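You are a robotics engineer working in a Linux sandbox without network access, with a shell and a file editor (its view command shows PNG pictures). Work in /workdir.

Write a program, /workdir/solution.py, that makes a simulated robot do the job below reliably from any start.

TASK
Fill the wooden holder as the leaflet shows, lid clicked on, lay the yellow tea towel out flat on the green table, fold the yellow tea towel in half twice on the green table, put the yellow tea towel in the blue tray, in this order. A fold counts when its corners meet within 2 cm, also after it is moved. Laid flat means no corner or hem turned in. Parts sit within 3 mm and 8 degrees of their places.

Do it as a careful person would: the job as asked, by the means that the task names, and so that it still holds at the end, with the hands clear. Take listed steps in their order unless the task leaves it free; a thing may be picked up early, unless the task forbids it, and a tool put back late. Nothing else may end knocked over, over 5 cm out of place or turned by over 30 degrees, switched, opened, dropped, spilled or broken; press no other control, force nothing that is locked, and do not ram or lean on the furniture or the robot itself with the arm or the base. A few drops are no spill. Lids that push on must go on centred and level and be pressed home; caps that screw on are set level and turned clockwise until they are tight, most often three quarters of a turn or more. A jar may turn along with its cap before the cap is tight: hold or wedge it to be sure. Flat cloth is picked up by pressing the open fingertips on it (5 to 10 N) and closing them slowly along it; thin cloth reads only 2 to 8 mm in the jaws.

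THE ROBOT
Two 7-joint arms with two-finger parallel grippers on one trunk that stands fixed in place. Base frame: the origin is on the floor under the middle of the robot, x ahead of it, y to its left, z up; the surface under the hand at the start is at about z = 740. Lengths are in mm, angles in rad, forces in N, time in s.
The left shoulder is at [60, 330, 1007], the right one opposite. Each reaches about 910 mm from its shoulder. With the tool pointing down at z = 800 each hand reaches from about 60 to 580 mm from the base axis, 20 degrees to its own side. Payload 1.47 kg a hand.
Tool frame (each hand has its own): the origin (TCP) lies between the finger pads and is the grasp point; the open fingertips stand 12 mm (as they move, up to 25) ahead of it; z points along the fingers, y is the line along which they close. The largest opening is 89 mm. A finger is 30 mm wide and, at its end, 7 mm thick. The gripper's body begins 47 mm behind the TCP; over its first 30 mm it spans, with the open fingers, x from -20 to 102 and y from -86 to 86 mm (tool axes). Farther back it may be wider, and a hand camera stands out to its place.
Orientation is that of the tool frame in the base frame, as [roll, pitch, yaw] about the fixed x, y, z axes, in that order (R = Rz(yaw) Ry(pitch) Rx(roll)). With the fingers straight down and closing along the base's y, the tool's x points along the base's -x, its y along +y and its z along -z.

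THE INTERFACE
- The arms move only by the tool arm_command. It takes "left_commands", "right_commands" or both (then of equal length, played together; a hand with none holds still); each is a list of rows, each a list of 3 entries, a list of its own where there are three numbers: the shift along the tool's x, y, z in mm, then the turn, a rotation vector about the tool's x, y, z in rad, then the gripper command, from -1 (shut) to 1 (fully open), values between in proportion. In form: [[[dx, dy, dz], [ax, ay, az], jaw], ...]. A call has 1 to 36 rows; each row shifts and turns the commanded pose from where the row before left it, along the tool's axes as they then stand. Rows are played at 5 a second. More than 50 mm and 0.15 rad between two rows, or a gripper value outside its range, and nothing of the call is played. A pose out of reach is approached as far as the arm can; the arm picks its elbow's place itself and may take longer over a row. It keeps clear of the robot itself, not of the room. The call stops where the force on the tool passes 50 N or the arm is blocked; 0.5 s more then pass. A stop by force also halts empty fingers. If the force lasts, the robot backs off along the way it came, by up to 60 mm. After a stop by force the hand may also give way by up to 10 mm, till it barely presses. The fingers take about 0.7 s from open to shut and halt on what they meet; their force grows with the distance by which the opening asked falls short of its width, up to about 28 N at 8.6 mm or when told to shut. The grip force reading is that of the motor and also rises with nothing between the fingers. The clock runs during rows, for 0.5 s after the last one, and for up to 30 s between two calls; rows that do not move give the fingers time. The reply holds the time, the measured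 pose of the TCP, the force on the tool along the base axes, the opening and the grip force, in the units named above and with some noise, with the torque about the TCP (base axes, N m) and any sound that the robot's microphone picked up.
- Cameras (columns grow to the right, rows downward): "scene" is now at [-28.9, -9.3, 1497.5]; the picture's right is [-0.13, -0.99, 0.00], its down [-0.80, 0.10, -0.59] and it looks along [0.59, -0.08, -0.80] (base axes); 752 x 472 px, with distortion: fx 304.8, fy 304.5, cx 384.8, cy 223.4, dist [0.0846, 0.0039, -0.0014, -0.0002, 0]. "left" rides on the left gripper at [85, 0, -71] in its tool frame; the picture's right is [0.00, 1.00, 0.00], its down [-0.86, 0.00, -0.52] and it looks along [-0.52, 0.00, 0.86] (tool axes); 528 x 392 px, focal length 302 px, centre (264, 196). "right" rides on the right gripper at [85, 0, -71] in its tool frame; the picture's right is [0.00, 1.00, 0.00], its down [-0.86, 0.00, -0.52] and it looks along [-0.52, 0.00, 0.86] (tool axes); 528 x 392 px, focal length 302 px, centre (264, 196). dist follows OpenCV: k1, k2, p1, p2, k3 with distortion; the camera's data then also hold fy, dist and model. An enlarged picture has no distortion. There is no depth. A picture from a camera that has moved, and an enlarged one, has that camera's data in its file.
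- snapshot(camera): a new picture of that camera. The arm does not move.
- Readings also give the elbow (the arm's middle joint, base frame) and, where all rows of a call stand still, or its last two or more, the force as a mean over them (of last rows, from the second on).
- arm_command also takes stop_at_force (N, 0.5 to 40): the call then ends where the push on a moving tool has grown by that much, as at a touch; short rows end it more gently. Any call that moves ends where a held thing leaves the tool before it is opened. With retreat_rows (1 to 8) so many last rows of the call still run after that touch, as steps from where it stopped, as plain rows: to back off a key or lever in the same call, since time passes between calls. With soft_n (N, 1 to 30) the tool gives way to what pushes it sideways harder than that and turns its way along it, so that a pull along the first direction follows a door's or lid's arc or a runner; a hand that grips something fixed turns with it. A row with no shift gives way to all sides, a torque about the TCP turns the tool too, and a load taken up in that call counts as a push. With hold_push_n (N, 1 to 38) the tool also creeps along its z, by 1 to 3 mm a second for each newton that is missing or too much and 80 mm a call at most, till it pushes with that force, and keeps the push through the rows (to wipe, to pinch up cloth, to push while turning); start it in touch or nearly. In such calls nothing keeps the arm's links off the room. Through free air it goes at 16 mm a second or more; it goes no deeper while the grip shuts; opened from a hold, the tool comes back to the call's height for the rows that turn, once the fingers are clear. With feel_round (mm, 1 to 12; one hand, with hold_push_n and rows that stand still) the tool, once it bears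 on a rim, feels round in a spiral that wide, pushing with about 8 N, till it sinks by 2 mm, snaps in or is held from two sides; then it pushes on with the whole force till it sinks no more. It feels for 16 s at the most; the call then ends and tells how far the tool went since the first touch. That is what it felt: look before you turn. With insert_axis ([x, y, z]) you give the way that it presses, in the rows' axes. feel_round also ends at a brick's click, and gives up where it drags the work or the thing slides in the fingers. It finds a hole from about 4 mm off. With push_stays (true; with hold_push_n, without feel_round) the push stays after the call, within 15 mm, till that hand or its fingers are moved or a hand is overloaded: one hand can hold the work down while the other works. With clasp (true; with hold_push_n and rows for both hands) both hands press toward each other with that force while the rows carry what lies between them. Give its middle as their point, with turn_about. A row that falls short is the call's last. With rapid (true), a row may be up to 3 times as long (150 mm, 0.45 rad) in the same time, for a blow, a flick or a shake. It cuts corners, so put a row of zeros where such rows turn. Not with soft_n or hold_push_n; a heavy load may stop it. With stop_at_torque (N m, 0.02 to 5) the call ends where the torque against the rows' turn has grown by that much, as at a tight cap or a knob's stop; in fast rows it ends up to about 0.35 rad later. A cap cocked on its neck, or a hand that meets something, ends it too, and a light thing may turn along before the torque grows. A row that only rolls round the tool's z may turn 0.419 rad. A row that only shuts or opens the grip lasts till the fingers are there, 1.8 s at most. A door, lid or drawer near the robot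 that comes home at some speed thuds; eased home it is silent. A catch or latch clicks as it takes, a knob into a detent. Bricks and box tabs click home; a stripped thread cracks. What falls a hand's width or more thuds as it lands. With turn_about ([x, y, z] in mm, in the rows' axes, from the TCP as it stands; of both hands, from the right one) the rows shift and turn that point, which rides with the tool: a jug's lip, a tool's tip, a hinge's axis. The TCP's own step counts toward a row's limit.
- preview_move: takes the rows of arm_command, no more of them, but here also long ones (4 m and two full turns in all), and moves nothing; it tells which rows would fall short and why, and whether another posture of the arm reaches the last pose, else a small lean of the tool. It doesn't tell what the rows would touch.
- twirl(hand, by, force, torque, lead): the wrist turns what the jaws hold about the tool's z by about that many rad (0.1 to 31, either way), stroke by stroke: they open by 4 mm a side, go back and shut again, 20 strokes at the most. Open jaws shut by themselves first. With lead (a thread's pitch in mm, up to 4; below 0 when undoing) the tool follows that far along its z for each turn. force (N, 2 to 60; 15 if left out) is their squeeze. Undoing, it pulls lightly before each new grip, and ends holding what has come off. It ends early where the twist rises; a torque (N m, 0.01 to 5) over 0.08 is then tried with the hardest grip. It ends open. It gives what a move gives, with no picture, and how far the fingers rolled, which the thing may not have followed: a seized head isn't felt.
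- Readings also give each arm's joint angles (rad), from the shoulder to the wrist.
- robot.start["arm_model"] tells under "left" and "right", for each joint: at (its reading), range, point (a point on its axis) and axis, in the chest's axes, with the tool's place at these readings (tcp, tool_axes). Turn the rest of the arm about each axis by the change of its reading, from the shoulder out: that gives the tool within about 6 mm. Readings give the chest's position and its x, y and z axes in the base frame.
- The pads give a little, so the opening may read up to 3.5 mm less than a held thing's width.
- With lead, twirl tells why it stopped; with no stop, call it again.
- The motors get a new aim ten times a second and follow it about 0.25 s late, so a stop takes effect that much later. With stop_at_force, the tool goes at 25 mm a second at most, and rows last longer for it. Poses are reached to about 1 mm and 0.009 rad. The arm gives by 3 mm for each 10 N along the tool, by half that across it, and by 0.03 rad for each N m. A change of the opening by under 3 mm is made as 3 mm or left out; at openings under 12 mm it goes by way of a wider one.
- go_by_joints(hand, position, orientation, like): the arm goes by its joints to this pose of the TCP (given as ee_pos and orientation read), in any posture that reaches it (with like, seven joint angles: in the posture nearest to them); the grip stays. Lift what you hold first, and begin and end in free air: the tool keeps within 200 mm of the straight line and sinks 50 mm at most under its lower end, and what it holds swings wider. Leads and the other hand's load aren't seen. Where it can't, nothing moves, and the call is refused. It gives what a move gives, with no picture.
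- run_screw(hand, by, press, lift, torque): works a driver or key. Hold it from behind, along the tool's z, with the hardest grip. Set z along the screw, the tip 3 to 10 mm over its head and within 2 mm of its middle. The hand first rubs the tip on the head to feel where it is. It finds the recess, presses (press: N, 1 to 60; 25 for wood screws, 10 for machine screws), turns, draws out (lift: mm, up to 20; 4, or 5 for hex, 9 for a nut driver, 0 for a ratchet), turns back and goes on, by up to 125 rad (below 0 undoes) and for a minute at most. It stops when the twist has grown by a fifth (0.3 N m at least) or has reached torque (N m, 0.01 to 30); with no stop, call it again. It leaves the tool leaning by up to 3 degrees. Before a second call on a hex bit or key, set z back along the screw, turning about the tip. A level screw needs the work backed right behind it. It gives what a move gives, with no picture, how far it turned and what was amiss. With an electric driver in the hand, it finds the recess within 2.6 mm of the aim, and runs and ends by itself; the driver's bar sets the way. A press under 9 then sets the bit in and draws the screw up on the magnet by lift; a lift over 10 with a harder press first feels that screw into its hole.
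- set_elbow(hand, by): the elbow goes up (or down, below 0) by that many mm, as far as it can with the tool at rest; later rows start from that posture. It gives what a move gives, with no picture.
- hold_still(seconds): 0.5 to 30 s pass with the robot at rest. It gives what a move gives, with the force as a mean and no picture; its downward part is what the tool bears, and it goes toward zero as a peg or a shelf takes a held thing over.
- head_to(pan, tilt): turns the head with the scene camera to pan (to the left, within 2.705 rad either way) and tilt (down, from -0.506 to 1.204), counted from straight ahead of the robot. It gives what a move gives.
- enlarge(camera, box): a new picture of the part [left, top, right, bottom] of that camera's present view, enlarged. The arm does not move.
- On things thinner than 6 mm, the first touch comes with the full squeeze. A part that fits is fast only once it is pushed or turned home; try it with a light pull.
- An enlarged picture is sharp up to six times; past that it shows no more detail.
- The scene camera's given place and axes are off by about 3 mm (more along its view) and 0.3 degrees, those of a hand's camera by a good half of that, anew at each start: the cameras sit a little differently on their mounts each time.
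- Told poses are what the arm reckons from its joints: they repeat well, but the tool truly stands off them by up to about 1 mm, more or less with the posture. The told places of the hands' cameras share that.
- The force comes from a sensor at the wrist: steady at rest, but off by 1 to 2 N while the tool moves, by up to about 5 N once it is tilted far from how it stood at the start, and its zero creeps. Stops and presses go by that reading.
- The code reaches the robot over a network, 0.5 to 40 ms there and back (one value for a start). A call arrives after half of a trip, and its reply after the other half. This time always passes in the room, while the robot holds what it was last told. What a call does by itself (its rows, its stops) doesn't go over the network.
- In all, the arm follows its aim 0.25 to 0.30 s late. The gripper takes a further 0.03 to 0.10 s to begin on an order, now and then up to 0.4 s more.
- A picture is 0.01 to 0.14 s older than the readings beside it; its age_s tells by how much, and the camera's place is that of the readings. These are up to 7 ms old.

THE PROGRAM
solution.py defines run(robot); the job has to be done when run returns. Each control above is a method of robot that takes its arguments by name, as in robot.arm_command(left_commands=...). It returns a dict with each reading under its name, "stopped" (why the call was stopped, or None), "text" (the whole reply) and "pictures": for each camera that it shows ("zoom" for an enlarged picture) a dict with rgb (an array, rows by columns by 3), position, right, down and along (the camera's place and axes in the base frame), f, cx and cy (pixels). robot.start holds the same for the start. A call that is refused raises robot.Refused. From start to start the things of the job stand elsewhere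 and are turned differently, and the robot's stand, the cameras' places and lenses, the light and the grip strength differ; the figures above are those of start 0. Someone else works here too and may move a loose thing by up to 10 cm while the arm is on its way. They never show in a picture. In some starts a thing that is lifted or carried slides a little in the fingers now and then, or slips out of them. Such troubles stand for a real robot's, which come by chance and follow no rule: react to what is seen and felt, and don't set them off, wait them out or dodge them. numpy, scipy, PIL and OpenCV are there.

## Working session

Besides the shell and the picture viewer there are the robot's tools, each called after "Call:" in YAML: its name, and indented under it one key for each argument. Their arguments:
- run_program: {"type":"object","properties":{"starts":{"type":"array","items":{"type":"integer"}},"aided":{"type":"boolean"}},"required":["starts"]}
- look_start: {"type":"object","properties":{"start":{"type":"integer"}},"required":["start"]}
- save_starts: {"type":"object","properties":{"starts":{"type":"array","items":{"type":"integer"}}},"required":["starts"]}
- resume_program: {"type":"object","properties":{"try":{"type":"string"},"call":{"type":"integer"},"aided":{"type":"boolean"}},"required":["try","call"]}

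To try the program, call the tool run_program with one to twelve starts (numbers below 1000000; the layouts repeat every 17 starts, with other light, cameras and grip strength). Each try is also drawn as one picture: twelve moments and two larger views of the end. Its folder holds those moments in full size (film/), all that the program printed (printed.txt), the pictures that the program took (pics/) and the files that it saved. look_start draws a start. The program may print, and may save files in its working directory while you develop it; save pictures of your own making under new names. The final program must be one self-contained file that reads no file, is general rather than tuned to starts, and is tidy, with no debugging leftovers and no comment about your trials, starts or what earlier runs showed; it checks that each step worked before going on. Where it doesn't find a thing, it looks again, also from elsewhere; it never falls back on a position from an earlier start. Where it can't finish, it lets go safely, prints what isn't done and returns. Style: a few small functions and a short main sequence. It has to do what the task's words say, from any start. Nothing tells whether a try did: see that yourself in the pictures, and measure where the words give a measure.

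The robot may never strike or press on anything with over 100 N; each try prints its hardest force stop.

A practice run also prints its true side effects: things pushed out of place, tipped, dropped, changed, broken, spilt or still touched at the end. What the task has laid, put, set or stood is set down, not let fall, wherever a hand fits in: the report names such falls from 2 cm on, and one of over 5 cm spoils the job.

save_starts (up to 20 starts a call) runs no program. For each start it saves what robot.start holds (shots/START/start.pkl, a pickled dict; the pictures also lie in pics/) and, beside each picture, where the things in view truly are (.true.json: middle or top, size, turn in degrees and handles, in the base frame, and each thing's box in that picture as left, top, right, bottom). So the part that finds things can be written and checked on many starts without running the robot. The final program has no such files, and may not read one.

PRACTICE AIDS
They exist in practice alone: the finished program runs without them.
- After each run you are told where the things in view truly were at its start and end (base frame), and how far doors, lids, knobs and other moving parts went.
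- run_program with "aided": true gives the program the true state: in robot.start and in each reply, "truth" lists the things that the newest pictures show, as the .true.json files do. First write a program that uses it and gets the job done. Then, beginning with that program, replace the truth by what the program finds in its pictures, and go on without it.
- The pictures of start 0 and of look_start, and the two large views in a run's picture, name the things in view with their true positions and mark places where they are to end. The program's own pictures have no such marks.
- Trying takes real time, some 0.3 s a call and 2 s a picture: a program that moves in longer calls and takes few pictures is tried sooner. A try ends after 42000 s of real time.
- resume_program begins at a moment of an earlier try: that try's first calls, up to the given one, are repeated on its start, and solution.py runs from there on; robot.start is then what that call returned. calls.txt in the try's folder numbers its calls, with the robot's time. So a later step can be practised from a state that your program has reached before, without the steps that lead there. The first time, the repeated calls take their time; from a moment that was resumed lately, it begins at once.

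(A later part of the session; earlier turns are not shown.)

```bash
cd /workdir; cat dev/cloth.py dev/dbg.py dev/main.py dev/e30.py dev/e24.py; cat dev/full.sh dev/build.sh dev/var.sh
```

```text
# ---------------------------------------------------------------- seeing the towel

TOWEL = (450.0, 315.0)
TRUE_CORNER = 0.35  # from this quality on, a pointed place is most likely a corner of the hems


class Lost(Exception):
    """The towel is not in the fingers, or not where it should be."""


@dataclass
class Corner:
    xy: np.ndarray
    outward: float  # heading of its tip
    quality: float  # near 1 for a corner of the hems that lies flat and bare


@dataclass
class Hem:
    points: np.ndarray  # a millimetre apart, with the cloth on their left
    cornered: list  # whether the first point is a true corner, and whether the last is


def evenly(points):
    """Points a millimetre apart along a line."""
    run = np.r_[0, np.linalg.norm(np.diff(points, axis=0), axis=1).cumsum()]
    return np.column_stack([np.interp(np.arange(run[-1]), run, column) for column in points.T])


class Cloth:
    """What a picture shows of the towel, laid onto the table's level."""

    def __init__(self, view, low, high, cell=1.25):
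        self.grid = grid = Map(low, high, cell)
        colour, (red, blue) = colours(view), tints(view)

        def layer(image):
            return grid.layer(view, image, TABLE + 1)

        yellow = ndimage.binary_opening(layer(colour["yellow"]) > 0.5, iterations=round(2.5 / cell))
        near_yellow = ndimage.distance_transform_edt(~yellow) * cell < 13
        white = layer((red > -0.14) & (blue > -0.14)) > 0.5
        paper = ndimage.binary_dilation(white & ~near_yellow, iterations=round(18 / cell), mask=white)
        self.ground = (layer(colour["green"] | colour["blue"]) > 0.5) | paper
        cloth = (layer((red > -0.14) & (red < 0.5)) > 0.5) & near_yellow & ~paper
        self.mask = ndimage.binary_fill_holes(largest_patch(ndimage.binary_opening(cloth, iterations=2)))
        self.area = self.mask.sum() * grid.cell ** 2
        self.light = np.log(layer(view.rgb[..., 0]) + 6)
        along_x, along_y = np.gradient(ndimage.gaussian_filter(layer(blue), 1))
        self.weave = (along_x + 1j * along_y) ** 4 / (along_x ** 2 + along_y ** 2 + 1e-9)
        self.corners = self.find_corners() if self.area > 1000 and cell < 2 else []

    def outline(self):
        """Points around the towel, counterclockwise and a millimetre apart."""
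        cells = max(cv2.findContours(np.uint8(self.mask), cv2.RETR_EXTERNAL, cv2.CHAIN_APPROX_NONE)[0], key=len)
        points = ndimage.gaussian_filter1d(self.grid.xy[cells[:, 0, 1], cells[:, 0, 0]], 1.5, axis=0, mode="wrap")
        return evenly(points[::int(np.sign(cv2.contourArea(np.float32(points), oriented=True)))])

    def find_corners(self):
        """The pointed places of the outline, the most corner-like first."""
        points = self.outline()
        back, ahead = np.roll(points, 25, axis=0) - points, np.roll(points, -25, axis=0) - points
        depth = np.linalg.norm(back + ahead, axis=1) * self.grid.value(self.mask, points + (back + ahead) / 3)
        tips = np.flatnonzero((depth > 14) & (depth == ndimage.maximum_filter1d(depth, 41, mode="wrap")))
        return sorted((self.judge(np.roll(points, -tip, axis=0)) for tip in tips), key=lambda corner: -corner.quality)

    def judge(self, points):
        """Rates the first of the outline's points: straight hems at a right angle, square to the check, no creases."""
        hems = points[6:42], points[:-42:-1][5:]
        ways = [unit(hem[18:].mean(0) - hem[:18].mean(0)) for hem in hems]
        normals = np.array([turned(way, np.pi / 2) for way in ways])
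        crooked = max(np.std(hem @ normal) for hem, normal in zip(hems, normals))
        skew, outward = np.arcsin(ways[0] @ ways[1]), angle_of(-ways[0] - ways[1])
        xy = np.linalg.lstsq(normals, [hem.mean(0) @ normal for hem, normal in zip(hems, normals)], rcond=None)[0]
        if np.linalg.norm(xy - points[0]) > 8:
            xy = points[0]
        inside = self.grid.filled(xy + np.array([[5, 5], [48, 5], [38, 38], [5, 48]]) @ ways) & self.mask
        if inside.sum() < 100:
            return Corner(points[0], outward, 0.0)
        square = -(self.weave[inside].sum() * np.exp(-4j * outward)).real / abs(self.weave[inside]).sum()
        bare = self.grid.value(self.ground, xy + np.vstack([np.outer(np.arange(0, 40, 4), a) - 6 * b
                                                            for a, b in (ways, ways[::-1])])).mean()
        faults = [crooked / 1.0, skew / 0.35, (1 - square) / 0.5, self.light[inside].std() / 0.12, (1 - bare) / 0.3]
        corner = Corner(xy, outward, 1 / (1 + np.sum(np.square(faults))))
        corner.faults = np.array(faults)
        return corner

    def places(self):
        """The corners, and further places all along the outline."""
        points = self.outline()
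        across = turned(np.roll(points, 15, axis=0) - np.roll(points, -15, axis=0), np.pi / 2)
        across *= np.sign(np.sum(across * (points - points.mean(0))))
        return self.corners + [Corner(xy, angle_of(way), 0.0) for xy, way in zip(points[::70], across[::70])]

    def frame(self):
        """The corners of the smallest rectangle around the towel."""
        return cv2.boxPoints(cv2.minAreaRect(np.float32(self.grid.xy[self.mask]))).astype(float)

    def hems(self):
        """Stretches of the outline that are straight and run with the check."""
        points = self.outline()
        back, ahead = points - np.roll(points, 18, axis=0), np.roll(points, -18, axis=0) - points
        way, bend = angle_of((back + ahead).T), wrap(angle_of(ahead.T) - angle_of(back.T))
        inside = points + 26 * heading(way + np.pi / 2).T
        core = self.weave * ndimage.binary_erosion(self.mask, iterations=3)
        real, imaginary, weight = (self.grid.value(ndimage.gaussian_filter(layer, 15 / self.grid.cell), inside)
                                   for layer in (core.real, core.imag, abs(core)))
        even = (abs(bend) < 0.45) & (((real + 1j * imaginary) * np.exp(-4j * way)).real > 0.15 * weight)
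        points, even = (np.roll(values, -abs(bend).argmax(), axis=0) for values in (points, even))
        hems = []
        for run, in ndimage.find_objects(ndimage.label(even)[0]):
            if run.stop - run.start > 150:
                ends = [self.corner_near(end) for end in points[run][[0, -1]]]
                line = np.vstack([ends[0].xy, points[run][::8], ends[1].xy])
                hems.append(Hem(evenly(line), [end.quality > TRUE_CORNER for end in ends]))
        return hems

    def corner_near(self, xy):
        return next((corner for corner in self.corners if np.linalg.norm(corner.xy - xy) < 30), Corner(xy, 0.0, 0.0))

    def tips(self):
        """The outline's four outermost points in the order near left, near right, far right, far left."""
        frame, points = self.frame(), self.outline()
        ways = [unit(unit(frame[k] - frame[k - 1]) + unit(frame[k] - frame[k - 3])) for k in range(4)]
        ways.sort(key=lambda way: (angle_of(way) - np.pi / 2) % (2 * np.pi))
        return np.array([points[np.argmax(points @ way)] for way in ways])

    def lengths(self):
        """Lengths of the near, right, far and left side."""
        return np.linalg.norm(self.tips() - np.roll(self.tips(), -1, axis=0), axis=1)

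    def sides(self):
        """The middles of the near, right, far and left side."""
        middles = (self.tips() + np.roll(self.tips(), -1, axis=0)) / 2
        return [Corner(xy, angle_of(xy - middles[k - 2]), 1.0) for k, xy in enumerate(middles)]

    def middle_of(self, side):
        """Where this picture shows the middle of the side; None if it is not near that place."""
        depth, along = turned(self.grid.xy[self.mask] - side.xy, -side.outward).T
        hem = depth[abs(along) < 15].max(initial=-np.inf)
        if abs(hem) > 35:
            return None
        band = along[(depth < hem - 20) & (depth > hem - 70)]
        shift, length = band.mean(), np.sqrt(12) * band.std()
        note("   band", length, shift)
        if length > TOWEL[0] - 30:  # a long side's slack is in its far half, where it was let go
            shift -= np.sin(side.outward) * (458 - length) / 2
        return side.xy + turned([hem, shift], side.outward) if abs(shift) < 25 else None

    def lie(self):
        """Middle and heading of the open towel, going by its far hem and its long sides."""
        near, far = self.tips().reshape(2, 2, 2).mean(1)
        return far - TOWEL[0] / 2 * unit(far - near), angle_of(far - near)

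    def is_open(self, front):
        """Whether the towel lies open lengthwise; its near hem may hang over the table's front edge."""
        near, right, far, left = self.lengths()
        least = np.where(self.tips()[:2, 0] < front, 300, TOWEL[0] - 16)
        wide = abs(far - TOWEL[1]) < 18 and abs(near - TOWEL[1]) < 30
        return wide and ([left, right] > least).all() and self.area > 0.95 * TOWEL[1] * (left + right) / 2

    def wrinkles(self):
        """The area that is shaded by creases."""
        inner, light = ndimage.distance_transform_edt(self.mask) * self.grid.cell > 12, ndimage.gaussian_filter(self.light, 0.7)
        return ((ndimage.grey_closing(light, 11) - light)[inner] > 0.08).sum() * self.grid.cell ** 2

    def is_folded(self, times):
        """Whether the towel looks as it should after so many folds: its size, neat corners where the hems meet, no creases.

        Corners that miss each other by 2 cm make the hems' side that much longer, or a folded side half as much.
        """
        least, most, corners, quality = [((299, 434, 299, 434), (331, 466, 331, 466), 4, 0.15),
                                         ((299, 210, 288, 210), (329, 234, 329, 234), 2, 0.4),
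                                         ((200, 138, 200, 138), (236, 172, 236, 172), 1, 0.33)][times]
        sized = (least < self.lengths()).all() and (self.lengths() < most).all()
        neat = all(self.corner_near(tip).quality > quality for tip in self.tips()[:corners])
        note("folded?", times, sized, [round(float(self.corner_near(tip).quality), 2) for tip in self.tips()], self.wrinkles())
        return sized and neat and self.area > 0.94 * np.prod(TOWEL) / 2 ** times and (times == 0 or self.wrinkles() < 100)

# ---- development helpers
import pickle, time, os
np.set_printoptions(precision=2, suppress=True, linewidth=200)
TAP = None; LOG = []
class Tap:
    """Wraps the robot: keeps the truth."""
    def __init__(s, robot):
        global TAP
        TAP = s
        s._r = robot; s.start = robot.start; s.Refused = robot.Refused; s.truth = {}; s.n = 0; s.last = None; s.t0 = time.time(); s.t = 0
        s._note(robot.start)
    def _note(s, r):
        for t in r.get('truth') or []: s.truth[t['name']] = t
        s.last = r; s.t = r.get('time', s.t)
        return r
    def __getattr__(s, name):
        def f(**kw):
            r = getattr(s._r, name)(**kw); s.n += 1
            if 'sound' in r.get('text', '') or 'heard' in r.get('text', ''): note('SOUND', [l for l in r['text'].split('\n') if 'sound' in l or 'heard' in l])
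            return s._note(r)
        return f
def note(*a):
    with open('notes.txt', 'a') as f:
        print(f'[{TAP.n} {TAP.t:.0f}s]', *[round(float(x), 2) if isinstance(x, (float, np.floating)) else x for x in a], file=f)
def keep(tag, v, **kw):
    with open('log.pkl', 'ab') as f:
        pickle.dump(dict(tag=tag, n=TAP.n, **(vars(v) if v is not None else {}), **kw), f)
def show(g, tag, h):
    r = g.state
    note(f"{tag} {h[0]} {np.round(g.pose(h)[:3],1).tolist()} {np.round(g.pose(h)[3:],2).tolist()} F={r[h+'_contact_force']} w={r[h+'_grip_width']} {'STOP '+r['stopped'][:70] if r['stopped'] else ''}")
def towel_state():
    t = TAP.truth.get('yellow tea towel')
    if not t: return ()
    C = np.array(t['own_corners'])
    return (C.astype(int).tolist(), 'open', t['lies_open'], 'top', t['top_z'], 'sides', np.linalg.norm(C - np.roll(C, -1, 0), axis=1).round(), 'diag', np.linalg.norm(C[:2] - C[2:], axis=1).round())
def towel_note(tag, view, cloth):
    note(tag.upper(), 'area', round(cloth.area / 1000), cloth.lengths().round(), [round(float(c.quality), 2) for c in cloth.corners[:5]], *towel_state())
    keep(tag, view, truth=TAP.truth.get('yellow tea towel'), low=cloth.grid.low, high=cloth.grid.xy[-1, -1])
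def hold_note(h):
    note('HOLD', 'hem' if h.poses else 'loose', 'same' if h.same_face else 'flip', ''.join(k[0] for k in h.cornered) or '-', h.worth,
         *[f"{k[0]}{s.quality:.1f} {s.xy.round().tolist()} {true_miss(s.xy)}" for k, s in h.spots.items()], *[p[3:] for p in (h.poses or {}).values()])
def towel_peek(rig, tag, *a, view=None):
    v = view or rig.view('scene')
    note('  ' + tag, *a, *towel_state())
    keep('peek ' + tag, v, truth=TAP.truth.get('yellow tea towel'))
def towel_close(rig, tag, xy, *a):
    v = rig.view('scene')
    note('  ' + tag, *a, *towel_state())
    keep('close ' + tag, rig.close_view('scene', v, prism(box(340, 340) + xy[:2], TABLE, TABLE + 120)), truth=TAP.truth.get('yellow tea towel'))
def true_miss(xy):
    t = TAP.truth.get('yellow tea towel')
    return 'miss %d' % np.linalg.norm(np.array(t['own_corners'])[:, :2] - xy, axis=1).min() if t else ''
def ridge_note(t, near, tag):
    T = TAP.truth.get('yellow tea towel'); d = None
    if T:
        t.rig.view('scene'); C = np.array(TAP.truth['yellow tea towel']['own_corners'], float)
        d = (C[:, :2] - t.tips(near)[:2]) @ heading(t.edge()[3] + np.pi / 2)
    note('RIDGE', tag, 'true', None if d is None else d.round(), 'w', t.rig.width(near), t.rig.width(OTHER[near]))
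def hand_close(rig, hand, tag, p):
    v = rig.view(hand); keep('hand ' + tag, v); keep('close ' + tag, rig.close_view('scene', rig.view('scene'), prism(box(400, 400) + p[:2] + [80, 0], TABLE, TABLE + 60)))
    note('  ' + tag, *towel_state())

def hand_peek(rig, hand, tag):
    v = rig.view(hand); keep('hand ' + tag, v); T = TAP.truth.get('yellow tea towel'); d = ()
    if T:
        C = np.array(T['own_corners'], float); M = rig.pose(hand); u = heading(M[3]); d = ('across', ((C[:, :2] - M[:2]) @ turned(u, np.pi / 2)).round(), 'along', ((C[:, :2] - M[:2]) @ u).round(), 'z', C[:, 2] - TABLE)
    note('  ' + tag, *d, 'w', rig.width('left'), rig.width('right'))

def balance_note(t, hand, view, xy, outward, hi, lo):
    T = TAP.truth.get('yellow tea towel'); d = ()
    if T:
        C = np.array(T['own_corners'], float); o, a = turned(C[:, :2] - xy, -outward).T; near = o > -100
        d = ('true', a[near].round(), 'out', o[near].round(), 'z', C[near, 2] - TABLE)
    note('  BALANCE', hand, hi + lo, hi, lo, *d)
    keep('balance', view, xy=xy, outward=outward, truth=T, hand=hand)
def true_gap(times):
    C = np.array(TAP.truth['yellow tea towel']['own_corners'], float); D = np.linalg.norm(C[:, None] - C[None], axis=-1)
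    return D.max() if times == 2 else min(max(D[0, 1], D[2, 3]), max(D[0, 3], D[1, 2]))


# ---------------------------------------------------------------- the job

STEPS = ["fill the holder", "lay the towel out flat", "fold it once", "fold it again", "put it in the tray"]


def run(robot):
    robot = Tap(robot)
    rig, towel = Rig(robot), None
    try:
        rig.clear_hands()
        filling = Filling(rig, rig.seek(find_table, "green table")[1])
        filling.fill()
        note("PART1 DONE real", time.time() - robot.t0, "scene error", rig.scene_error, "holder", filling.holder)
        rig.clear_hands()
        towel = Towel(rig, rig.seek(find_table, "green table")[1], filling.holder)
        TRY["limit"] = robot.t + LIMIT
        towel.tidy()
        filling.check()
        print("The holder is filled, and the towel lies folded in the tray.")
    except (Trouble, robot.Refused) as trouble:
        note("TROUBLE", trouble)
        print(f"Stopped, as {trouble}. Not done:", ", ".join(STEPS[towel.stage + 1 if towel else 0:] or STEPS[:1]))
        if towel:
            towel.put_down()
    rig.clear_hands()
    note("real", time.time() - robot.t0)
class Trial(Towel):
    def tidy(self):
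        cloth = self.spread()
        for _ in range(40):
            note("STAGE", self.stage)
            try:
                (self.halve, self.quarter, self.put_away)[self.stage - 1](cloth)
                self.stage += 1
            except Lost:
                self.put_down()
            cloth, self.creased = self.observe(("observe", "fold1", "fold2", "tray")[self.stage - 1]), True
            if self.stage == 4:
                note("DONE", self.is_put_away(cloth), true_gap(2))
                good = False
            else:
                good = cloth.is_folded(self.stage - 1)
                if self.stage == 2: good = true_gap(1) < 9.5 and cloth.wrinkles() < 100 and cloth.area < 80000
                if self.stage == 3: good = true_gap(2) < 30 and cloth.lengths()[0] > 200
            if not good:
                cloth = self.spread()


# ---------------------------------------------------------------- the job

STEPS = ["fill the holder", "lay the towel out flat", "fold it once", "fold it again", "put it in the tray"]


def run(robot):
    robot = Tap(robot)
    rig, towel = Rig(robot), None
    try:
        rig.clear_hands()
        filling = Filling(rig, rig.seek(find_table, "green table")[1])
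        filling.fill()
        note("PART1 DONE real", time.time() - robot.t0, "scene error", rig.scene_error, "holder", filling.holder)
        rig.clear_hands()
        towel = Trial(rig, rig.seek(find_table, "green table")[1], filling.holder)
        TRY["limit"] = robot.t + LIMIT
        towel.tidy()
        filling.check()
        print("The holder is filled, and the towel lies folded in the tray.")
    except (Trouble, robot.Refused) as trouble:
        note("TROUBLE", trouble)
        print(f"Stopped, as {trouble}. Not done:", ", ".join(STEPS[towel.stage + 1 if towel else 0:] or STEPS[:1]))
        if towel:
            towel.put_down()
    rig.clear_hands()
    note("real", time.time() - robot.t0)
LIMIT = 1200
def run(robot):
    robot = Tap(robot); rig = Rig(robot)
    TRY.update(V); note('VARIANT', V)
    rig.parked = set(SIDE); rig.scene_error = np.array(V.get("err", [2.99, 2.47, -4.56]))
    table = find_table(rig.view('scene'))
    th = robot.truth['wooden holder']
    t = Towel(rig, table, pose(th['centre'][:2], TABLE, np.radians(th['yaw'])))
    try:
        t.quarter(t.observe('fold1'))
        c = t.observe('fold2'); c.is_folded(2)
        t.put_away(c)
        t.is_put_away(t.observe('tray'))
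    except (Trouble, Lost) as e:
        note('TROUBLE', repr(e))
    note('real', time.time()-robot.t0)
V = dict(gap=74, inset=(54, 0), slant=0, aim=(28, 0), peel=[(25, 80), (90, 180)], smooth=0.7, push=5,
         way=[[(-190, 185, 0), (-170, 150, 0)], [(-110, 115, 0), (-15, 45, 0.2)], [(-25, 14, 0.2), (-25, 12, 0)]])
cd /workdir/dev; cat base.py fit.py parts.py holder.py cloth.py towel.py dbg.py main.py > ../solution.py; echo "LIMIT = $1" >> ../solution.py; python3 -m py_compile ../solution.py
cd /workdir/dev; cat base.py fit.py parts.py holder.py cloth.py towel.py dbg.py $1 > ../solution.py; python3 -m py_compile ../solution.py
sh /workdir/dev/build.sh $1; echo "V.update($2)" >> /workdir/solution.py
```

```bash
cd /workdir; for s in 132 135 136 139 141; do echo "=== $s"; grep -nE "FOLD1|FOLD2|around|shut|BALANCE left|draped|PINCHED right 78|side right" runs/071_start$s/notes.txt | awk '/FOLD1/{p=1} p{print} /FOLD2/{p=0}' | cut -c1-260; done
```

```text
=== 132
233:[628 1365s] FOLD1 area 75 [323. 228. 314. 223.] [0.81, 0.78, 0.64, 0.63] [[341, 71, 742], [282, -239, 744], [285, -247, 741], [340, 64, 741]] open 0.51 top 753.0 sides [316.   9. 316.   7.] diag [323. 309.]
237:[630 1368s] side right [ 531.71 -135.42] [2.2  7.86] -0.2 [[341, 71, 742], [282, -239, 744], [285, -247, 741], [340, 64, 741]] open 0.51 top 753.0 sides [316.   9. 316.   7.] diag [323. 309.]
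238:[637 1385s] PINCHED right 78 14 8 ok [4.4] [-0.19 -0.    0.  ]
239:[640 1394s]   around across [ 138. -141. -147.  132.] along [-13. -10.  -6. -12.] z [2. 6. 1. 1.] w 73.9 4.4
240:[644 1398s]   shut across [ 120. -127. -142.  106.] along [-19. -14.  -7. -20.] z [1. 4. 1. 1.] w 3.5 4.4
241:[646 1400s]   BALANCE left 23.98 133.08 -109.1 true [-109.  111.  130.  -93.] out [35. 29. 20. 35.] z [1. 4. 1. 1.]
242:[649 1406s]   draped 163.21 [[429, -5, 803], [406, -16, 800], [421, -12, 775], [419, -9, 805]] open 0.07 top 962.0 sides [26. 29. 30. 11.] diag [30. 16.]
245:[659 1425s] FOLD2 area 41 [217. 157. 218. 187.] [0.78, 0.45, 0.35, 0.19] [[318, -8, 741], [308, -20, 746], [285, -23, 741], [318, -14, 743]] open 0.28 top 761.0 sides [16. 24. 34.  6.] diag [36. 12.]
=== 135
207:[610 1150s] FOLD1 area 76 [315. 232. 316. 232.] [0.81, 0.78, 0.77, 0.56] [[387, -87, 743], [445, 222, 742], [448, 225, 741], [386, -86, 741]] open 0.51 top 754.0 sides [314.   4. 317.   2.] diag [318. 314.]
211:[612 1155s] side right [643.95  21.23] [-6.5  5.1] -0.2 [[387, -87, 743], [445, 222, 742], [448, 225, 741], [386, -86, 741]] open 0.51 top 754.0 sides [314.   4. 317.   2.] diag [318. 314.]
212:[619 1170s] PINCHED right 78 14 8 ok [3.6] [-0.19 -0.01 -0.  ]
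213:[622 1178s]   around across [-138.  134.  136. -137.] along [ -6. -15. -13.  -8.] z [4. 2. 1. 1.] w 73.6 3.6
214:[626 1183s]   shut across [-131.  116.  121. -131.] along [ -7. -22. -19.  -8.] z [4. 2. 1. 1.] w 11.2 3.6
215:[628 1185s]   BALANCE left 8.58 123.55 -114.97 true [ 114. -103. -115.  129.] out [27. 37. 29. 14.] z [1. 2. 1. 1.]
216:[631 1191s]   draped 163.12 [[522, 139, 799], [538, 154, 815], [571, 59, 741], [521, -6, 741]] open 0.11 top 961.0 sides [ 27. 125.  82. 156.] diag [110. 177.]
219:[641 1211s] FOLD2 area 46 [197. 219. 222. 165.] [0.78, 0.66, 0.2, 0.12, 0.07] [[408, -18, 741], [427, -8, 741], [334, -149, 721], [338, -193, 736]] open 0.32 top 773.0 sides [ 21. 170.  47. 189.] diag [152. 205.]
=== 136
151:[420 752s] FOLD1 area 76 [322. 232. 314. 231.] [0.83, 0.77, 0.71, 0.68] [[445, 223, 745], [385, -86, 744], [386, -94, 741], [445, 220, 741]] open 0.51 top 752.0 sides [315.   9. 319.   5.] diag [322. 312.]
155:[422 756s] side right [645.5   21.32] [-10.71   3.7 ] -0.19 [[445, 223, 745], [385, -86, 744], [386, -94, 741], [445, 220, 741]] open 0.51 top 752.0 sides [315.   9. 319.   5.] diag [322. 312.]
156:[429 768s] PINCHED right 78 14 8 ok [4.1] [-0.19  0.   -0.  ]
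157:[432 776s]   around across [ 139. -138. -146.  136.] along [-6. -4.  1. -6.] z [6. 4. 1. 1.] w 74.1 4.1
158:[436 780s]   shut across [ 123. -128. -141.  115.] along [-12.  -9.  -1. -14.] z [4. 3. 1. 1.] w 4.1 4.1
159:[438 782s]   BALANCE left 16.67 131.67 -115.0 true [-113.  116.  131. -105.] out [29. 19. 11. 28.] z [3. 3. 1. 1.]
160:[441 788s]   draped 162.6 [[540, 138, 806], [519, 129, 796], [525, 120, 773], [531, 133, 802]] open 0.08 top 959.0 sides [25. 25. 32. 11.] diag [40. 14.]
163:[451 807s] FOLD2 area 42 [221. 147. 218. 187.] [0.78, 0.53, 0.25, 0.12, 0.06] [[421, -35, 741], [407, -48, 743], [387, -60, 741], [420, -40, 744]] open 0.28 top 763.0 sides [19. 23. 39.  6.] diag [42. 15.]
221:[594 1138s] FOLD1 area 75 [316. 233. 316. 223.] [0.79, 0.73, 0.64, 0.43] [[446, 222, 743], [385, -90, 741], [384, -86, 742], [444, 220, 744]] open 0.51 top 753.0 sides [318.   4. 312.   3.] diag [314. 316.]
225:[596 1142s] side right [640.09  20.44] [-10.08   1.86] -0.2 [[446, 222, 743], [385, -90, 741], [384, -86, 742], [444, 220, 744]] open 0.51 top 753.0 sides [318.   4. 312.   3.] diag [314. 316.]
226:[603 1153s] PINCHED right 78 14 8 ok [6.5] [-0.2  0.   0. ]
227:[606 1162s]   around across [ 154. -141. -138.  151.] along [21. -4. -5. 19.] z [4. 1. 2. 5.] w 74.1 6.5
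228:[610 1167s]   shut across [ 137. -139. -136.  128.] along [13. -3. -4.  8.] z [4. 1. 2. 4.] w 11.6 6.5
229:[612 1169s]   BALANCE left -2.5 135.83 -138.33 true [-136.  134.  128. -115.] out [-7.  7. 10.  6.] z [3. 1. 2. 3.]
230:[615 1175s]   draped 162.79 [[571, 40, 741], [485, 51, 741], [511, 116, 793], [515, 115, 804]] open 0.12 top 954.0 sides [ 87.  87.  12. 113.] diag [110.  95.]
233:[625 1195s] FOLD2 area 45 [259. 139. 218. 163.] [0.74, 0.6, 0.32, 0.19, 0.06] [[341, -176, 727], [363, -110, 757], [398, -55, 741], [413, -68, 741]] open 0.31 top 773.0 sides [ 76.  67.  20. 131.] diag [134.  67.]
=== 139
120:[335 589s] FOLD1 area 74 [314. 230. 311. 231.] [0.81, 0.78, 0.77, 0.73] [[346, 218, 742], [286, -89, 741], [291, -94, 741], [349, 220, 741]] open 0.5 top 756.0 sides [313.   7. 319.   4.] diag [317. 315.]
124:[337 594s] side right [544.16  21.66] [-9.78  0.19] -0.18 [[346, 218, 742], [286, -89, 741], [291, -94, 741], [349, 220, 741]] open 0.5 top 756.0 sides [313.   7. 319.   4.] diag [317. 315.]
125:[344 607s] PINCHED right 78 14 8 ok [3.6] [-0.18  0.    0.  ]
126:[347 615s]   around across [ 145. -142. -144.  146.] along [ 1. -5.  2.  3.] z [2. 1. 1. 1.] w 74.5 3.6
127:[351 619s]   shut across [ 160. -107. -120.  162.] along [ 21. -20. -11.  23.] z [2. 2. 1. 1.] w 2.0 3.6
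128:[353 621s]   BALANCE left -25.72 120.01 -145.73 true [-160.   92.  119. -161.] out [-15.  30.  18. -17.] z [2. 1. 1. 1.]
129:[356 627s]   draped 163.31 [[454, 73, 755], [400, 124, 816], [401, 51, 743], [440, 28, 741]] open 0.12 top 959.0 sides [ 96. 103.  45.  49.] diag [ 59. 128.]
132:[366 649s] FOLD2 area 38 [164. 147. 226. 187.] [0.62, 0.46, 0.25, 0.11, 0.06] [[267, -157, 742], [323, -97, 741], [252, -191, 741], [266, -206, 750]] open 0.25 top 777.0 sides [ 82. 118.  22.  50.] diag [ 37. 123.]
205:[550 1130s] FOLD1 area 73 [317. 226. 311. 226.] [0.83, 0.79, 0.73, 0.66] [[281, -88, 745], [342, 223, 743], [344, 225, 741], [284, -82, 741]] open 0.51 top 748.0 sides [317.   3. 313.   8.] diag [319. 310.]
209:[552 1134s] side right [534.34  23.44] [-1.37 -0.27] -0.2 [[281, -88, 745], [342, 223, 743], [344, 225, 741], [284, -82, 741]] open 0.51 top 748.0 sides [317.   3. 313.   8.] diag [319. 310.]
210:[559 1147s] PINCHED right 78 14 8 ok [4.5] [-0.2 -0.  -0. ]
211:[562 1155s]   around across [-132.  136.  139. -126.] along [-15. -13. -12. -14.] z [5. 3. 1. 1.] w 73.9 4.5
212:[566 1161s]   shut across [-112.  109.  111. -107.] along [-22. -26. -23. -20.] z [4. 3. 1. 1.] w 3.9 4.5
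213:[568 1162s]   BALANCE left 6.38 103.46 -97.08 true [ 98. -94. -98.  92.] out [37. 40. 37. 35.] z [4. 4. 1. 1.]
214:[571 1169s]   draped 162.78 [[403, 150, 809], [431, 150, 813], [418, 152, 803], [414, 144, 812]] open 0.06 top 967.0 sides [28. 17. 13. 13.] diag [16. 18.]
217:[581 1191s] FOLD2 area 38 [225. 160. 223. 166.] [0.79, 0.67, 0.58, 0.18] [[327, -70, 749], [336, -69, 741], [323, -71, 741], [328, -73, 743]] open 0.26 top 754.0 sides [12. 13.  6.  7.] diag [9. 9.]
=== 141
151:[415 753s] FOLD1 area 75 [319. 232. 310. 219.] [0.89, 0.8, 0.51, 0.36] [[498, 172, 743], [434, -138, 742], [435, -145, 741], [495, 165, 741]] open 0.51 top 753.0 sides [317.   7. 316.   8.] diag [323. 309.]
155:[417 757s] side right [690.66 -28.04] [-8.63  2.76] -0.19 [[498, 172, 743], [434, -138, 742], [435, -145, 741], [495, 165, 741]] open 0.51 top 753.0 sides [317.   7. 316.   8.] diag [323. 309.]
156:[424 773s] PINCHED right 78 14 8 ok [4.8] [-0.19 -0.    0.  ]
157:[427 782s]   around across [ 142. -145. -150.  136.] along [-1. -0.  2. -4.] z [2. 2. 1. 1.] w 73.2 4.8
158:[431 787s]   shut across [ 119. -128. -143.  108.] along [-12.  -8.  -0. -15.] z [2. 3. 1. 1.] w 3.9 4.8
159:[433 788s]   BALANCE left 18.92 131.83 -112.91 true [-110.  114.  130.  -98.] out [27. 23. 16. 29.] z [2. 3. 1. 1.]
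160:[436 795s]   draped 162.45 [[588, 87, 805], [563, 91, 800], [571, 82, 772], [577, 89, 806]] open 0.07 top 959.0 sides [26. 30. 35. 11.] diag [37. 15.]
163:[446 812s] FOLD2 area 41 [214. 151. 218. 189.] [0.77, 0.33, 0.24, 0.17] [[477, 0, 742], [466, -3, 745], [441, -13, 741], [478, 1, 743]] open 0.27 top 763.0 sides [12. 27. 40.  2.] diag [38. 13.]
236:[635 1316s] FOLD1 area 76 [320. 230. 315. 225.] [0.89, 0.76, 0.74, 0.59] [[498, 173, 744], [434, -136, 742], [436, -143, 742], [495, 168, 742]] open 0.51 top 753.0 sides [316.   7. 317.   6.] diag [322. 310.]
240:[637 1320s] side right [694.  -29.1] [-8.54  1.37] -0.19 [[498, 173, 744], [434, -136, 742], [436, -143, 742], [495, 168, 742]] open 0.51 top 753.0 sides [316.   7. 317.   6.] diag [322. 310.]
241:[644 1336s] PINCHED right 78 14 8 ok [4.8] [-0.2  -0.    0.01]
242:[647 1345s]   around across [ 139. -139. -144.  134.] along [ -9. -10.  -6. -11.] z [3. 2. 2. 2.] w 74.1 4.8
243:[651 1350s]   shut across [ 120. -127. -142.  108.] along [-17. -14.  -6. -20.] z [3. 3. 2. 1.] w 3.6 4.8
244:[653 1352s]   BALANCE left 19.13 131.89 -112.76 true [-110.  111.  129.  -97.] out [33. 28. 20. 35.] z [2. 1. 2. 1.]
245:[656 1358s]   draped 162.67 [[592, 91, 805], [560, 94, 802], [567, 87, 774], [576, 93, 806]] open 0.07 top 961.0 sides [32. 30. 34. 16.] diag [40. 17.]
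248:[666 1377s] FOLD2 area 42 [215. 151. 219. 189.] [0.84, 0.28, 0.21, 0.14, 0.03] [[476, 4, 741], [468, 2, 745], [443, -9, 741], [476, 3, 743]] open 0.27 top 761.0 sides [ 9. 28. 35.  2.] diag [35.  8.]
```

```bash
cd /workdir; cat dev/m40.py dev/m34.py dev/m19.py; cat dev/base.py | sed -n 1,268p | grep -nE "def |class "
```

```text
import re,glob,sys,numpy as np
np.set_printoptions(suppress=True,linewidth=200)
for f in sorted(sum([glob.glob(f'/workdir/runs/{p}*/notes.txt') for p in sys.argv[1:]],[])):
    on=False
    for l in open(f):
        if 'STAGE 2' in l: on=True; print(f.split('/')[-2],l.split()[0])
        if not on: continue
        m=re.search(r'\[\[.*?\]\]',l)
        if 'PINCHED' in l: print('     ',l.split('] ',1)[1].strip()[:90])
        if m and any(k in l for k in ('cone','draped','folded ','FOLD2')):
            C=np.array(eval(m[0]),float); D=np.linalg.norm(C[:,None]-C,axis=-1)
            if 'cone' in l: 
                o=np.argsort(C[:,1]); u=np.array([np.sin(.2),np.cos(.2)])
                print('      cone',l.split()[3], (C[o,:2]@u).round(), o)
            elif 'draped' in l: print('      draped z',C[:,2]-C[:,2].min(),'y',C[:,1]-C[:,1].min(),'x',C[:,0]-C[:,0].min())
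            else: print('     ',l.split()[2],'x',C[:,0]-C[:,0].min(),'y',C[:,1]-C[:,1].min(),'gap',D.max().round())
        if 'RIDGE' in l: print('     ',l.split('] ',1)[1].strip()[:90])
        if 'FOLD2' in l: on=False
from m13 import *
import glob, os
# folded observations with their true corner gaps
def samples(tags, runs=('039','042','043','046','047','048','049','05','06')):
    for p in sorted(glob.glob('/workdir/runs/*/log.pkl')):
        run=p.split('/')[-2]
        if not run.startswith(runs): continue
        for d in loadlog(run):
            if d['tag'] in tags and 'low' in d and d.get('truth'): yield run,d
def gaps(d):
    C=np.array(d['truth']['own_corners'],float); D=np.linalg.norm(C[:,None]-C,axis=-1)
    return D
if __name__=='__main__':
    ims=[]
    for run,d in samples([sys.argv[1]],tuple(sys.argv[4:]) or ('05','06')):
        v=mkview(d); c=Cloth(v,d['low'],d['high']); g=c.grid; D=gaps(d)
        if sys.argv[1]=='fold1' and c.area<55000: continue
        gap=np.sort(D,1)[:,1].max() if sys.argv[1]=='fold1' else D.max()
        im=np.uint8(np.nan_to_num(sample(v.rgb,v.pixels(at_height(g.xy,741)))))[...,::-1].copy()
        def px(p): return tuple(int(x) for x in ((np.array(p[:2])-g.low)/g.cell)[::-1].round())
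        for p in d['truth']['own_corners']: cv2.circle(im,px(p),2,(0,0,0),-1)
        im=im[::-1,::-1].copy(); cv2.putText(im,f"{run[1:3]}.{run[9:]}:{d['n']} {gap:.0f}",(3,20),0,.7,(255,255,255),2); ims.append(im)
        print(run,d['n'],round(gap),c.lengths().round(),[round(float(c.corner_near(t).quality),2) for t in c.tips()])
    sheet(ims,int(sys.argv[2]),k=float(sys.argv[3]))
from off import *
# usage: m19.py cols width run:lo:hi[:tagprefix] ... : raw kept pictures
ims=[]
for a in sys.argv[3:]:
    run,lo,hi,*tag=a.split(':')
    for d in loadlog(run):
        if int(lo)<=d['n']<=int(hi) and 'rgb' in d and (not tag or any(d['tag'].startswith(t) for t in tag[0].split(','))):
            im=bgr(d['rgb'])
            if d['tag'].startswith('peek') and im.shape[1]>700: im=cv2.resize(im[40:400,150:630],None,fx=1.5,fy=1.5,interpolation=cv2.INTER_CUBIC)
            cv2.putText(im,f"{run[9:]}:{d['n']} {d['tag']}",(5,22),0,.7,(0,0,255),2); ims.append(im)
mont(ims,'/workdir/view/m.png',int(sys.argv[1]),int(sys.argv[2]))
17:def finger_reach(gap):
22:class Trouble(Exception):
28:def unit(v):
32:def heading(angle):
36:def angle_of(v):
40:def wrap(angle, period=2 * np.pi):
44:def turned(points, angle):
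49:def at_height(points, z):
54:def pose(xy, z, turn, lean=(0, 0)):
59:def frame(p):
63:def pose_of(place, axes, near_turn):
69:def tool_axes(p):
73:def placed(p, points):
77:def carried(p, old, new):
83:def raised(p, by):
87:def bearing(hand, xy):
92:def in_reach(hand, p, spare=15):
100:def upright(hand, xy, z, turn=None, lean=(0, 0)):
111:def tips_at(p, place, gap):
118:class View:
121:    def __init__(self, picture):
130:    def pixels(self, points):
135:    def on_plane(self, pixels, z):
144:class Rig:
147:    def __init__(self, robot):
154:    def width(self, hand):
157:    def force(self, hand):
160:    def pose(self, hand):
166:    def rows(self, hand, path):
177:    def can_reach(self, hand, poses, gap):
181:    def play(self, paths, **options):
197:    def move(self, goals, gap=None, step=45.0, rest=0, **options):
210:    def rise(self, hand, z=TABLE + 130):
215:    def look(self, hand, xy, height):
221:    def park(self, hand):
238:    def clear_hands(self):
243:    def corrected(self, camera, picture):
248:    def view(self, camera):
251:    def seek(self, find, name):
261:    def close_view(self, camera, whole, points):
```

```bash
cd /workdir/dev; python3 m19.py 3 528 071_start136:425:440:hand,balance 071_start141:420:435:hand,balance 071_start139:555:570:hand,balance; for s in 142 143 144 147; do echo "=== $s"; grep -nE "FOLD1|FOLD2|around|shut|BALANCE left|draped|PINCHED right 78|side right" ../runs/071_start$s/notes.txt | awk '/FOLD1/{p=1} p{print} /FOLD2/{p=0}' | grep -E "PINCHED|around|shut|FOLD2" | cut -c1-200; done
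```

```text
=== 142
137:[373 650s] PINCHED right 78 14 8 ok [4.8] [-0.18 -0.    0.  ]
138:[376 658s]   around across [-133.  142.  144. -134.] along [-13.  -1.   1. -10.] z [5. 3. 1. 1.] w 74.1 4.8
139:[380 663s]   shut across [-108.  129.  131. -108.] along [-27.  -6.  -6. -24.] z [4. 3. 1. 1.] w 12.5 4.8
144:[395 690s] FOLD2 area 39 [223. 159. 223. 177.] [0.82, 0.65, 0.49, 0.05, 0.03] [[331, 53, 748], [317, 36, 741], [307, 37, 743], [329, 51, 743]] open 0.27 top 767.0 sides [23. 10. 26.  6.] diag [29.
=== 143
152:[414 796s] PINCHED right 78 14 8 ok [6.4] [-0.2  -0.    0.01]
153:[417 805s]   around across [-133.  131.  135. -132.] along [-12. -14. -12. -12.] z [9. 2. 1. 1.] w 73.9 6.4
154:[421 810s]   shut across [-110.  108.  112. -110.] along [-20. -26. -22. -19.] z [9. 2. 1. 1.] w 4.5 6.4
159:[436 837s] FOLD2 area 38 [222. 159. 222. 163.] [0.79, 0.79, 0.59, 0.37] [[379, 72, 755], [389, 78, 741], [375, 73, 742], [375, 71, 744]] open 0.26 top 757.0 sides [18. 15.  3. 12.] diag [14. 16.]
=== 144
193:[538 876s] PINCHED right 78 14 8 ok [4.1] [-0.19  0.    0.  ]
194:[541 884s]   around across [ 142. -137. -146.  138.] along [ -7. -12. -10.  -8.] z [2. 2. 2. 1.] w 73.9 4.1
195:[545 892s]   shut across [ 120. -127. -143.  110.] along [-19. -16. -11. -21.] z [1. 2. 2. 1.] w 4.3 4.1
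200:[560 919s] FOLD2 area 42 [213. 152. 221. 190.] [0.72, 0.29, 0.21, 0.18] [[321, 123, 741], [320, 124, 746], [289, 113, 742], [321, 122, 743]] open 0.28 top 763.0 sides [ 5. 33. 33.  2.] diag [34.  
288:[787 1481s] PINCHED right 78 14 8 ok [4.3] [-0.2 -0.  -0. ]
289:[790 1489s]   around across [-148.  135.  140. -140.] along [ -5. -13.  -9.  -9.] z [6. 1. 1. 5.] w 74.4 4.3
290:[794 1493s]   shut across [-147.  117.  119. -138.] along [ -8. -20. -19. -11.] z [7. 1. 2. 5.] w 12.0 4.3
295:[809 1520s] FOLD2 area 46 [240. 155. 219. 167.] [0.58, 0.14, 0.12, 0.06, 0.06] [[220, -6, 727], [237, -55, 725], [327, 126, 744], [301, 108, 743]] open 0.32 top 767.0 sides [ 52. 203.  32. 141.] d
=== 147
177:[496 778s] PINCHED right 78 14 8 ok [7.9] [-0.21 -0.    0.01]
178:[499 786s]   around across [ 140. -138. -136.  137.] along [ -8. -12. -13. -11.] z [1. 1. 2. 5.] w 74.4 7.9
179:[503 790s]   shut across [ 135. -115. -113.  129.] along [-11. -25. -27. -14.] z [1. 1. 2. 5.] w 7.9 7.9
184:[518 818s] FOLD2 area 40 [214. 140. 227. 183.] [0.59, 0.51, 0.27, 0.07, 0.04] [[446, -69, 741], [475, -47, 741], [477, -45, 741], [473, -57, 741]] open 0.27 top 767.0 sides [36.  3. 13. 30.] diag 
273:[754 1411s] PINCHED right 78 14 8 ok [7.6] [-0.23  0.    0.  ]
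274:[757 1420s]   around across [ 141. -141. -139.  143.] along [ -7. -13. -16.  -9.] z [1. 1. 4. 8.] w 74.0 7.6
275:[761 1425s]   shut across [ 124. -128. -125.  124.] along [-13. -15. -18. -16.] z [1. 1. 4. 8.] w 4.0 7.6
280:[776 1452s] FOLD2 area 38 [224. 143. 224. 173.] [0.71, 0.56, 0.41, 0.37] [[463, -62, 742], [455, -59, 743], [461, -57, 747], [476, -54, 741]] open 0.25 top 767.0 sides [ 9.  7. 16. 15.] diag [ 7. 
```

View /workdir/view/m.png

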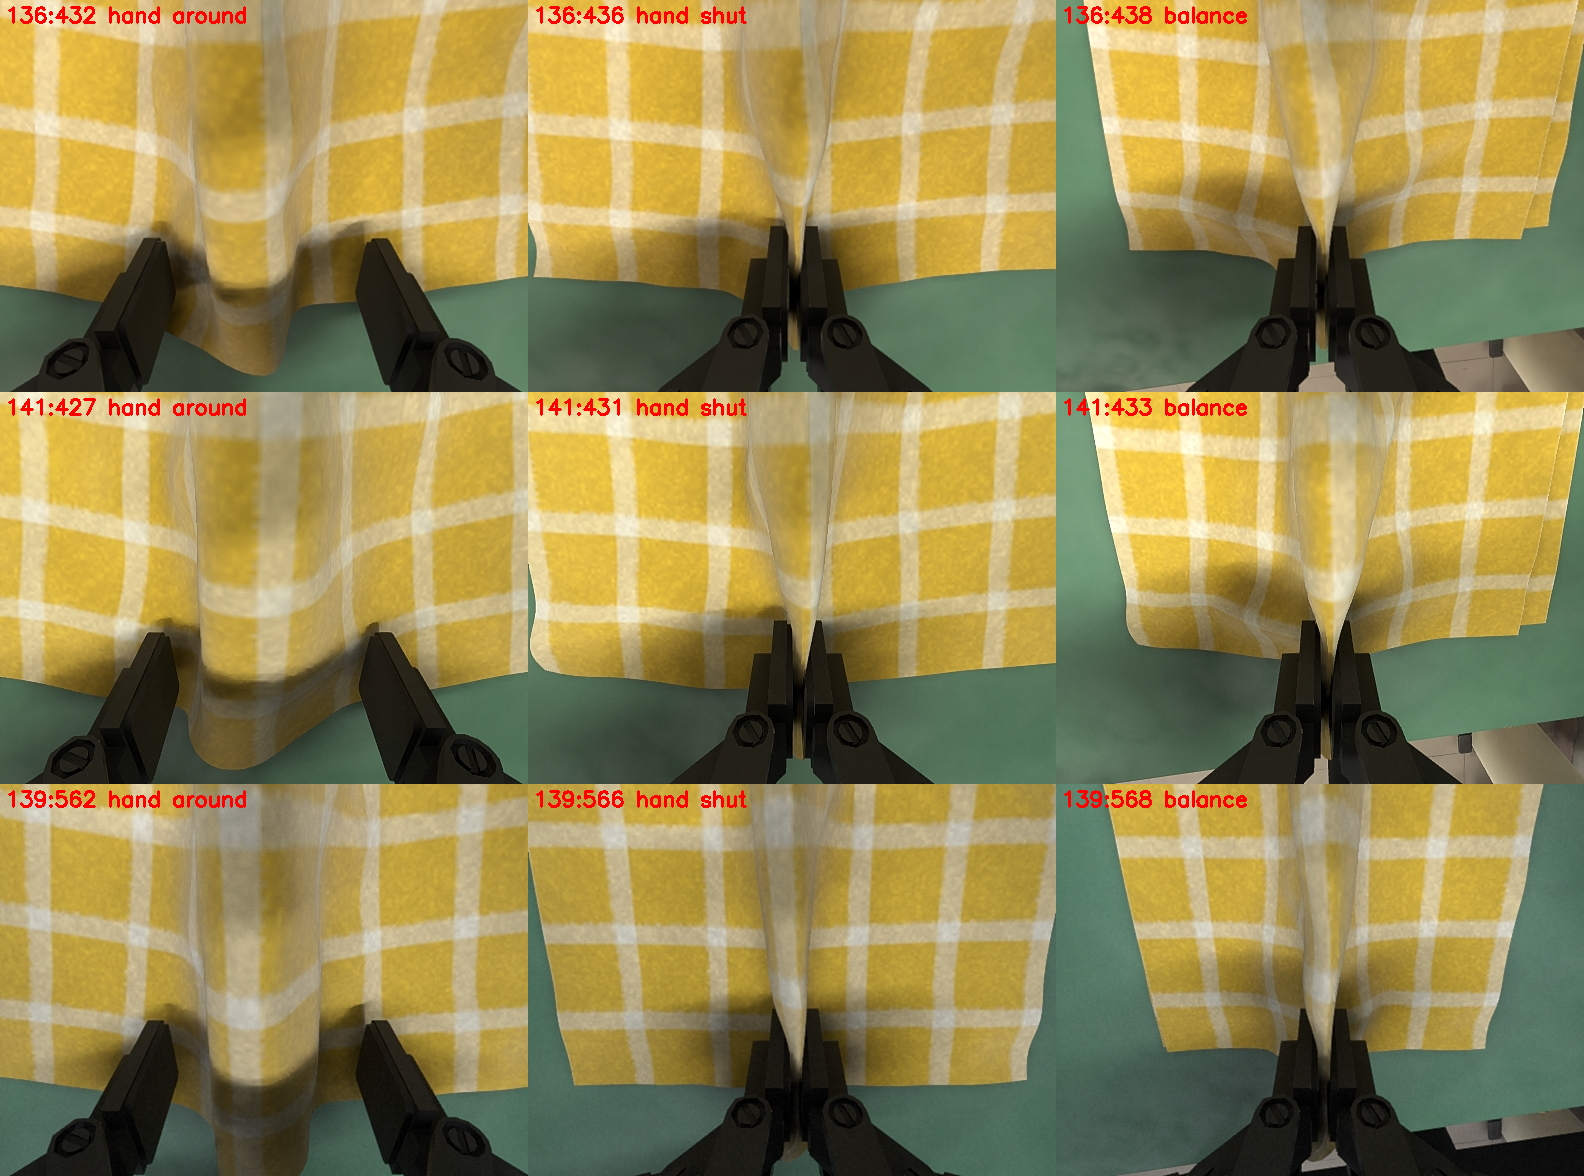

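```bash
cd /workdir/dev; for f in towel9.py towel11.py towel12.py; do echo "== $f"; awk '/def take_loop|def quarter/{p=1} /# -- putting|def put_away|def is_put/{p=0} p' $f | cut -c1-170 | head -42; done; ls ../runs | sed 's/_.*//' | uniq -c | tail -30 | tr '\n' ' '
```

```text
== towel9.py
    def quarter(self, cloth):
        """The second fold, across the first."""
        hems, _, crease, _ = cloth.sides()
        near, far = ("left", "right") if hems.xy[1] > crease.xy[1] else ("right", "left")
        gap, fgap, until = TRY["gap2"], TRY["fgap"], TRY["until"]
        poses = {near: self.hover(near, hems, TRY["in2"], gap, along(hems.outward), 0.25),
                 far: self.hover(far, crease, 26, fgap, along(crease.outward))}
        if TRY["seq"]:
            self.touch({far: poses[far]}, fgap)
            self.gather({far: crease.outward}, fgap, until, lift=TRY["lift"])
            hand_close(self.rig, near, "cone", poses[near])
            self.touch({near: poses[near]}, gap)
            self.gather({near: hems.outward}, gap, until)
        else:
            self.touch(poses, gap)
            self.gather({near: hems.outward, far: crease.outward}, gap, until)
        (x, y, _, line, spacing), tilts = self.edge(), {near: 0.25, far: 0.0}
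        self.sweep([[x, y, 34, line, spacing]], 8, tilts)
        ridge_note(self, near, near)
        hand_close(self.rig, near, "ridge", poses[near])
        if TRY.get("stop"):
            raise Trouble("stop")
        self.sweep([[x, y, 175, line, spacing]], 15, tilts)
        self.sweep([[x - 50, y, 190, np.pi / 2, spacing]], 20, tilts, rest=2)
        towel_peek(self.rig, "draped", spacing)
        middle, turn = self.place_for(TOWEL[1] / 2 + 40, TOWEL[0] / 2, [0], self.tray[0][1] + 300)
        self.lay_forward(middle, turn, TOWEL[1] / 2, tilts, TRY["nod"])
        towel_peek(self.rig, "folded", spacing, self.rig.width("left"), self.rig.width("right"))
        self.release(30)
        self.closed_side = 2 + SIDE[far]

== towel11.py
    def quarter(self, cloth):
        """The second fold, across the first. Its crease is pinched up first, which raises both layers for the hems' pinch."""
        (hems, _, crease, _), gap, tilts = cloth.sides(), 78, {"left": 0.25, "right": 0.0}
        poses = {"left": self.hover("left", hems, (35, 0), gap, along(hems.outward), tilts["left"]),
                 "right": self.hover("right", crease, (26, 0), gap, along(crease.outward))}
        for hand, side in [("right", crease), ("left", hems)]:
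            self.touch({hand: poses[hand]}, gap)
            self.gather({hand: side.outward}, gap, 14)
            hand_close(self.rig, "left", "cone " + hand, poses["left"])
        x, y, _, line, spacing = self.edge()
        self.sweep([[x, y, 34, line, spacing]], 8, tilts)
        ridge_note(self, "left", "left")
        self.sweep([[x, y, 175, line, spacing]], 15, tilts)
        self.sweep([[x - 50, y, 190, np.pi / 2, spacing]], 20, tilts, rest=2)
        towel_peek(self.rig, "draped", spacing)
        place = self.place_for(TOWEL[1] / 2 + 40, TOWEL[0] / 2, [0], self.tray[0][1] + 310)
        self.lay_forward(*place, TOWEL[1] / 2, tilts, 0.4)
        towel_peek(self.rig, "folded", spacing, self.rig.width("left"), self.rig.width("right"))
        self.release(30)

== towel12.py
    def take_loop(self, crease):
        """Draws the halved towel along by its crease, so that it rises in a loop, and takes that by its faces at the hems.

        A pinch would draw the upper layer in farther than the lower one.
        """
        rig, xy, ahead = self.rig, self.tips("right")[:2], heading(crease)
        self.carry({"right": [self.holding("right", xy + far * ahead, 50, crease) for far in (0, DRAW - 10)]}, 10, rest=1)
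        p = pinch_pose("left", self.tips("right")[:2] - 163 * ahead, along(crease), 74, 0.3)[1]
        if p is None:
            raise Lost
        rig.move({"left": [upright("left", p, TABLE + 140, p[3], p[4:]), raised(p, 60), raised(p, 10)]}, gap=74, step=25, rest=1)
        hand_peek(rig, "left", "around")
        tips = placed(raised(p, 10), [0, 0, -finger_reach(74)])
        rig.play({"left": [(tips_at(p, tips, gap), gap) for gap in (60, 46, 30, 30)]})
        rig.move({hand: rig.pose(hand) + np.r_[10 * ahead, 0, 0, 0, 0] for hand in SIDE}, step=10, rest=1)
        p = raised(rig.pose("left"), TRY.get("rise", 12))
        rig.play({"left": [(p, gap) for gap in (30, 30, 0, 0)]})
        self.twist["left"] = p[3] - crease - np.pi
        hand_peek(rig, "left", "shut")

    def quarter(self, cloth):
        """The second fold, across the first."""
        crease, gap, tilts = cloth.sides()[2], 78, {"left": 0.18, "right": 0.0}
        self.touch({"right": self.hover("right", crease, (26, 0), gap, along(crease.outward))}, gap)
        self.gather({"right": crease.outward}, gap, 14)
        self.take_loop(crease.outward)
        x, y, _, line, spacing = self.edge()
        self.sweep([[x, y, 50, line, spacing]], 8, tilts)
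        self.sweep([[x, y, 175, line, spacing]], 15, tilts)
        self.sweep([[x - 50, y, 190, np.pi / 2, spacing]], 20, tilts, rest=2)
        towel_peek(self.rig, "draped", spacing)
        place = self.place_for(TOWEL[1] / 2 + 40, TOWEL[0] / 2, [0], self.tray[0][1] + 310)
        self.lay_forward(*place, TOWEL[1] / 2, tilts, 0.5)
        self.release(30)

     12 042       1 043       1 044       1 045       1 046       1 047       1 048       1 049      12 050       1 051       1 052       1 053       1 054       1 055       1 056       1 057       1 058       1 059       1 060       1 061       1 062       1 063       1 064       1 065       1 066       1 067       1 068       1 069       1 070      12 071 
```

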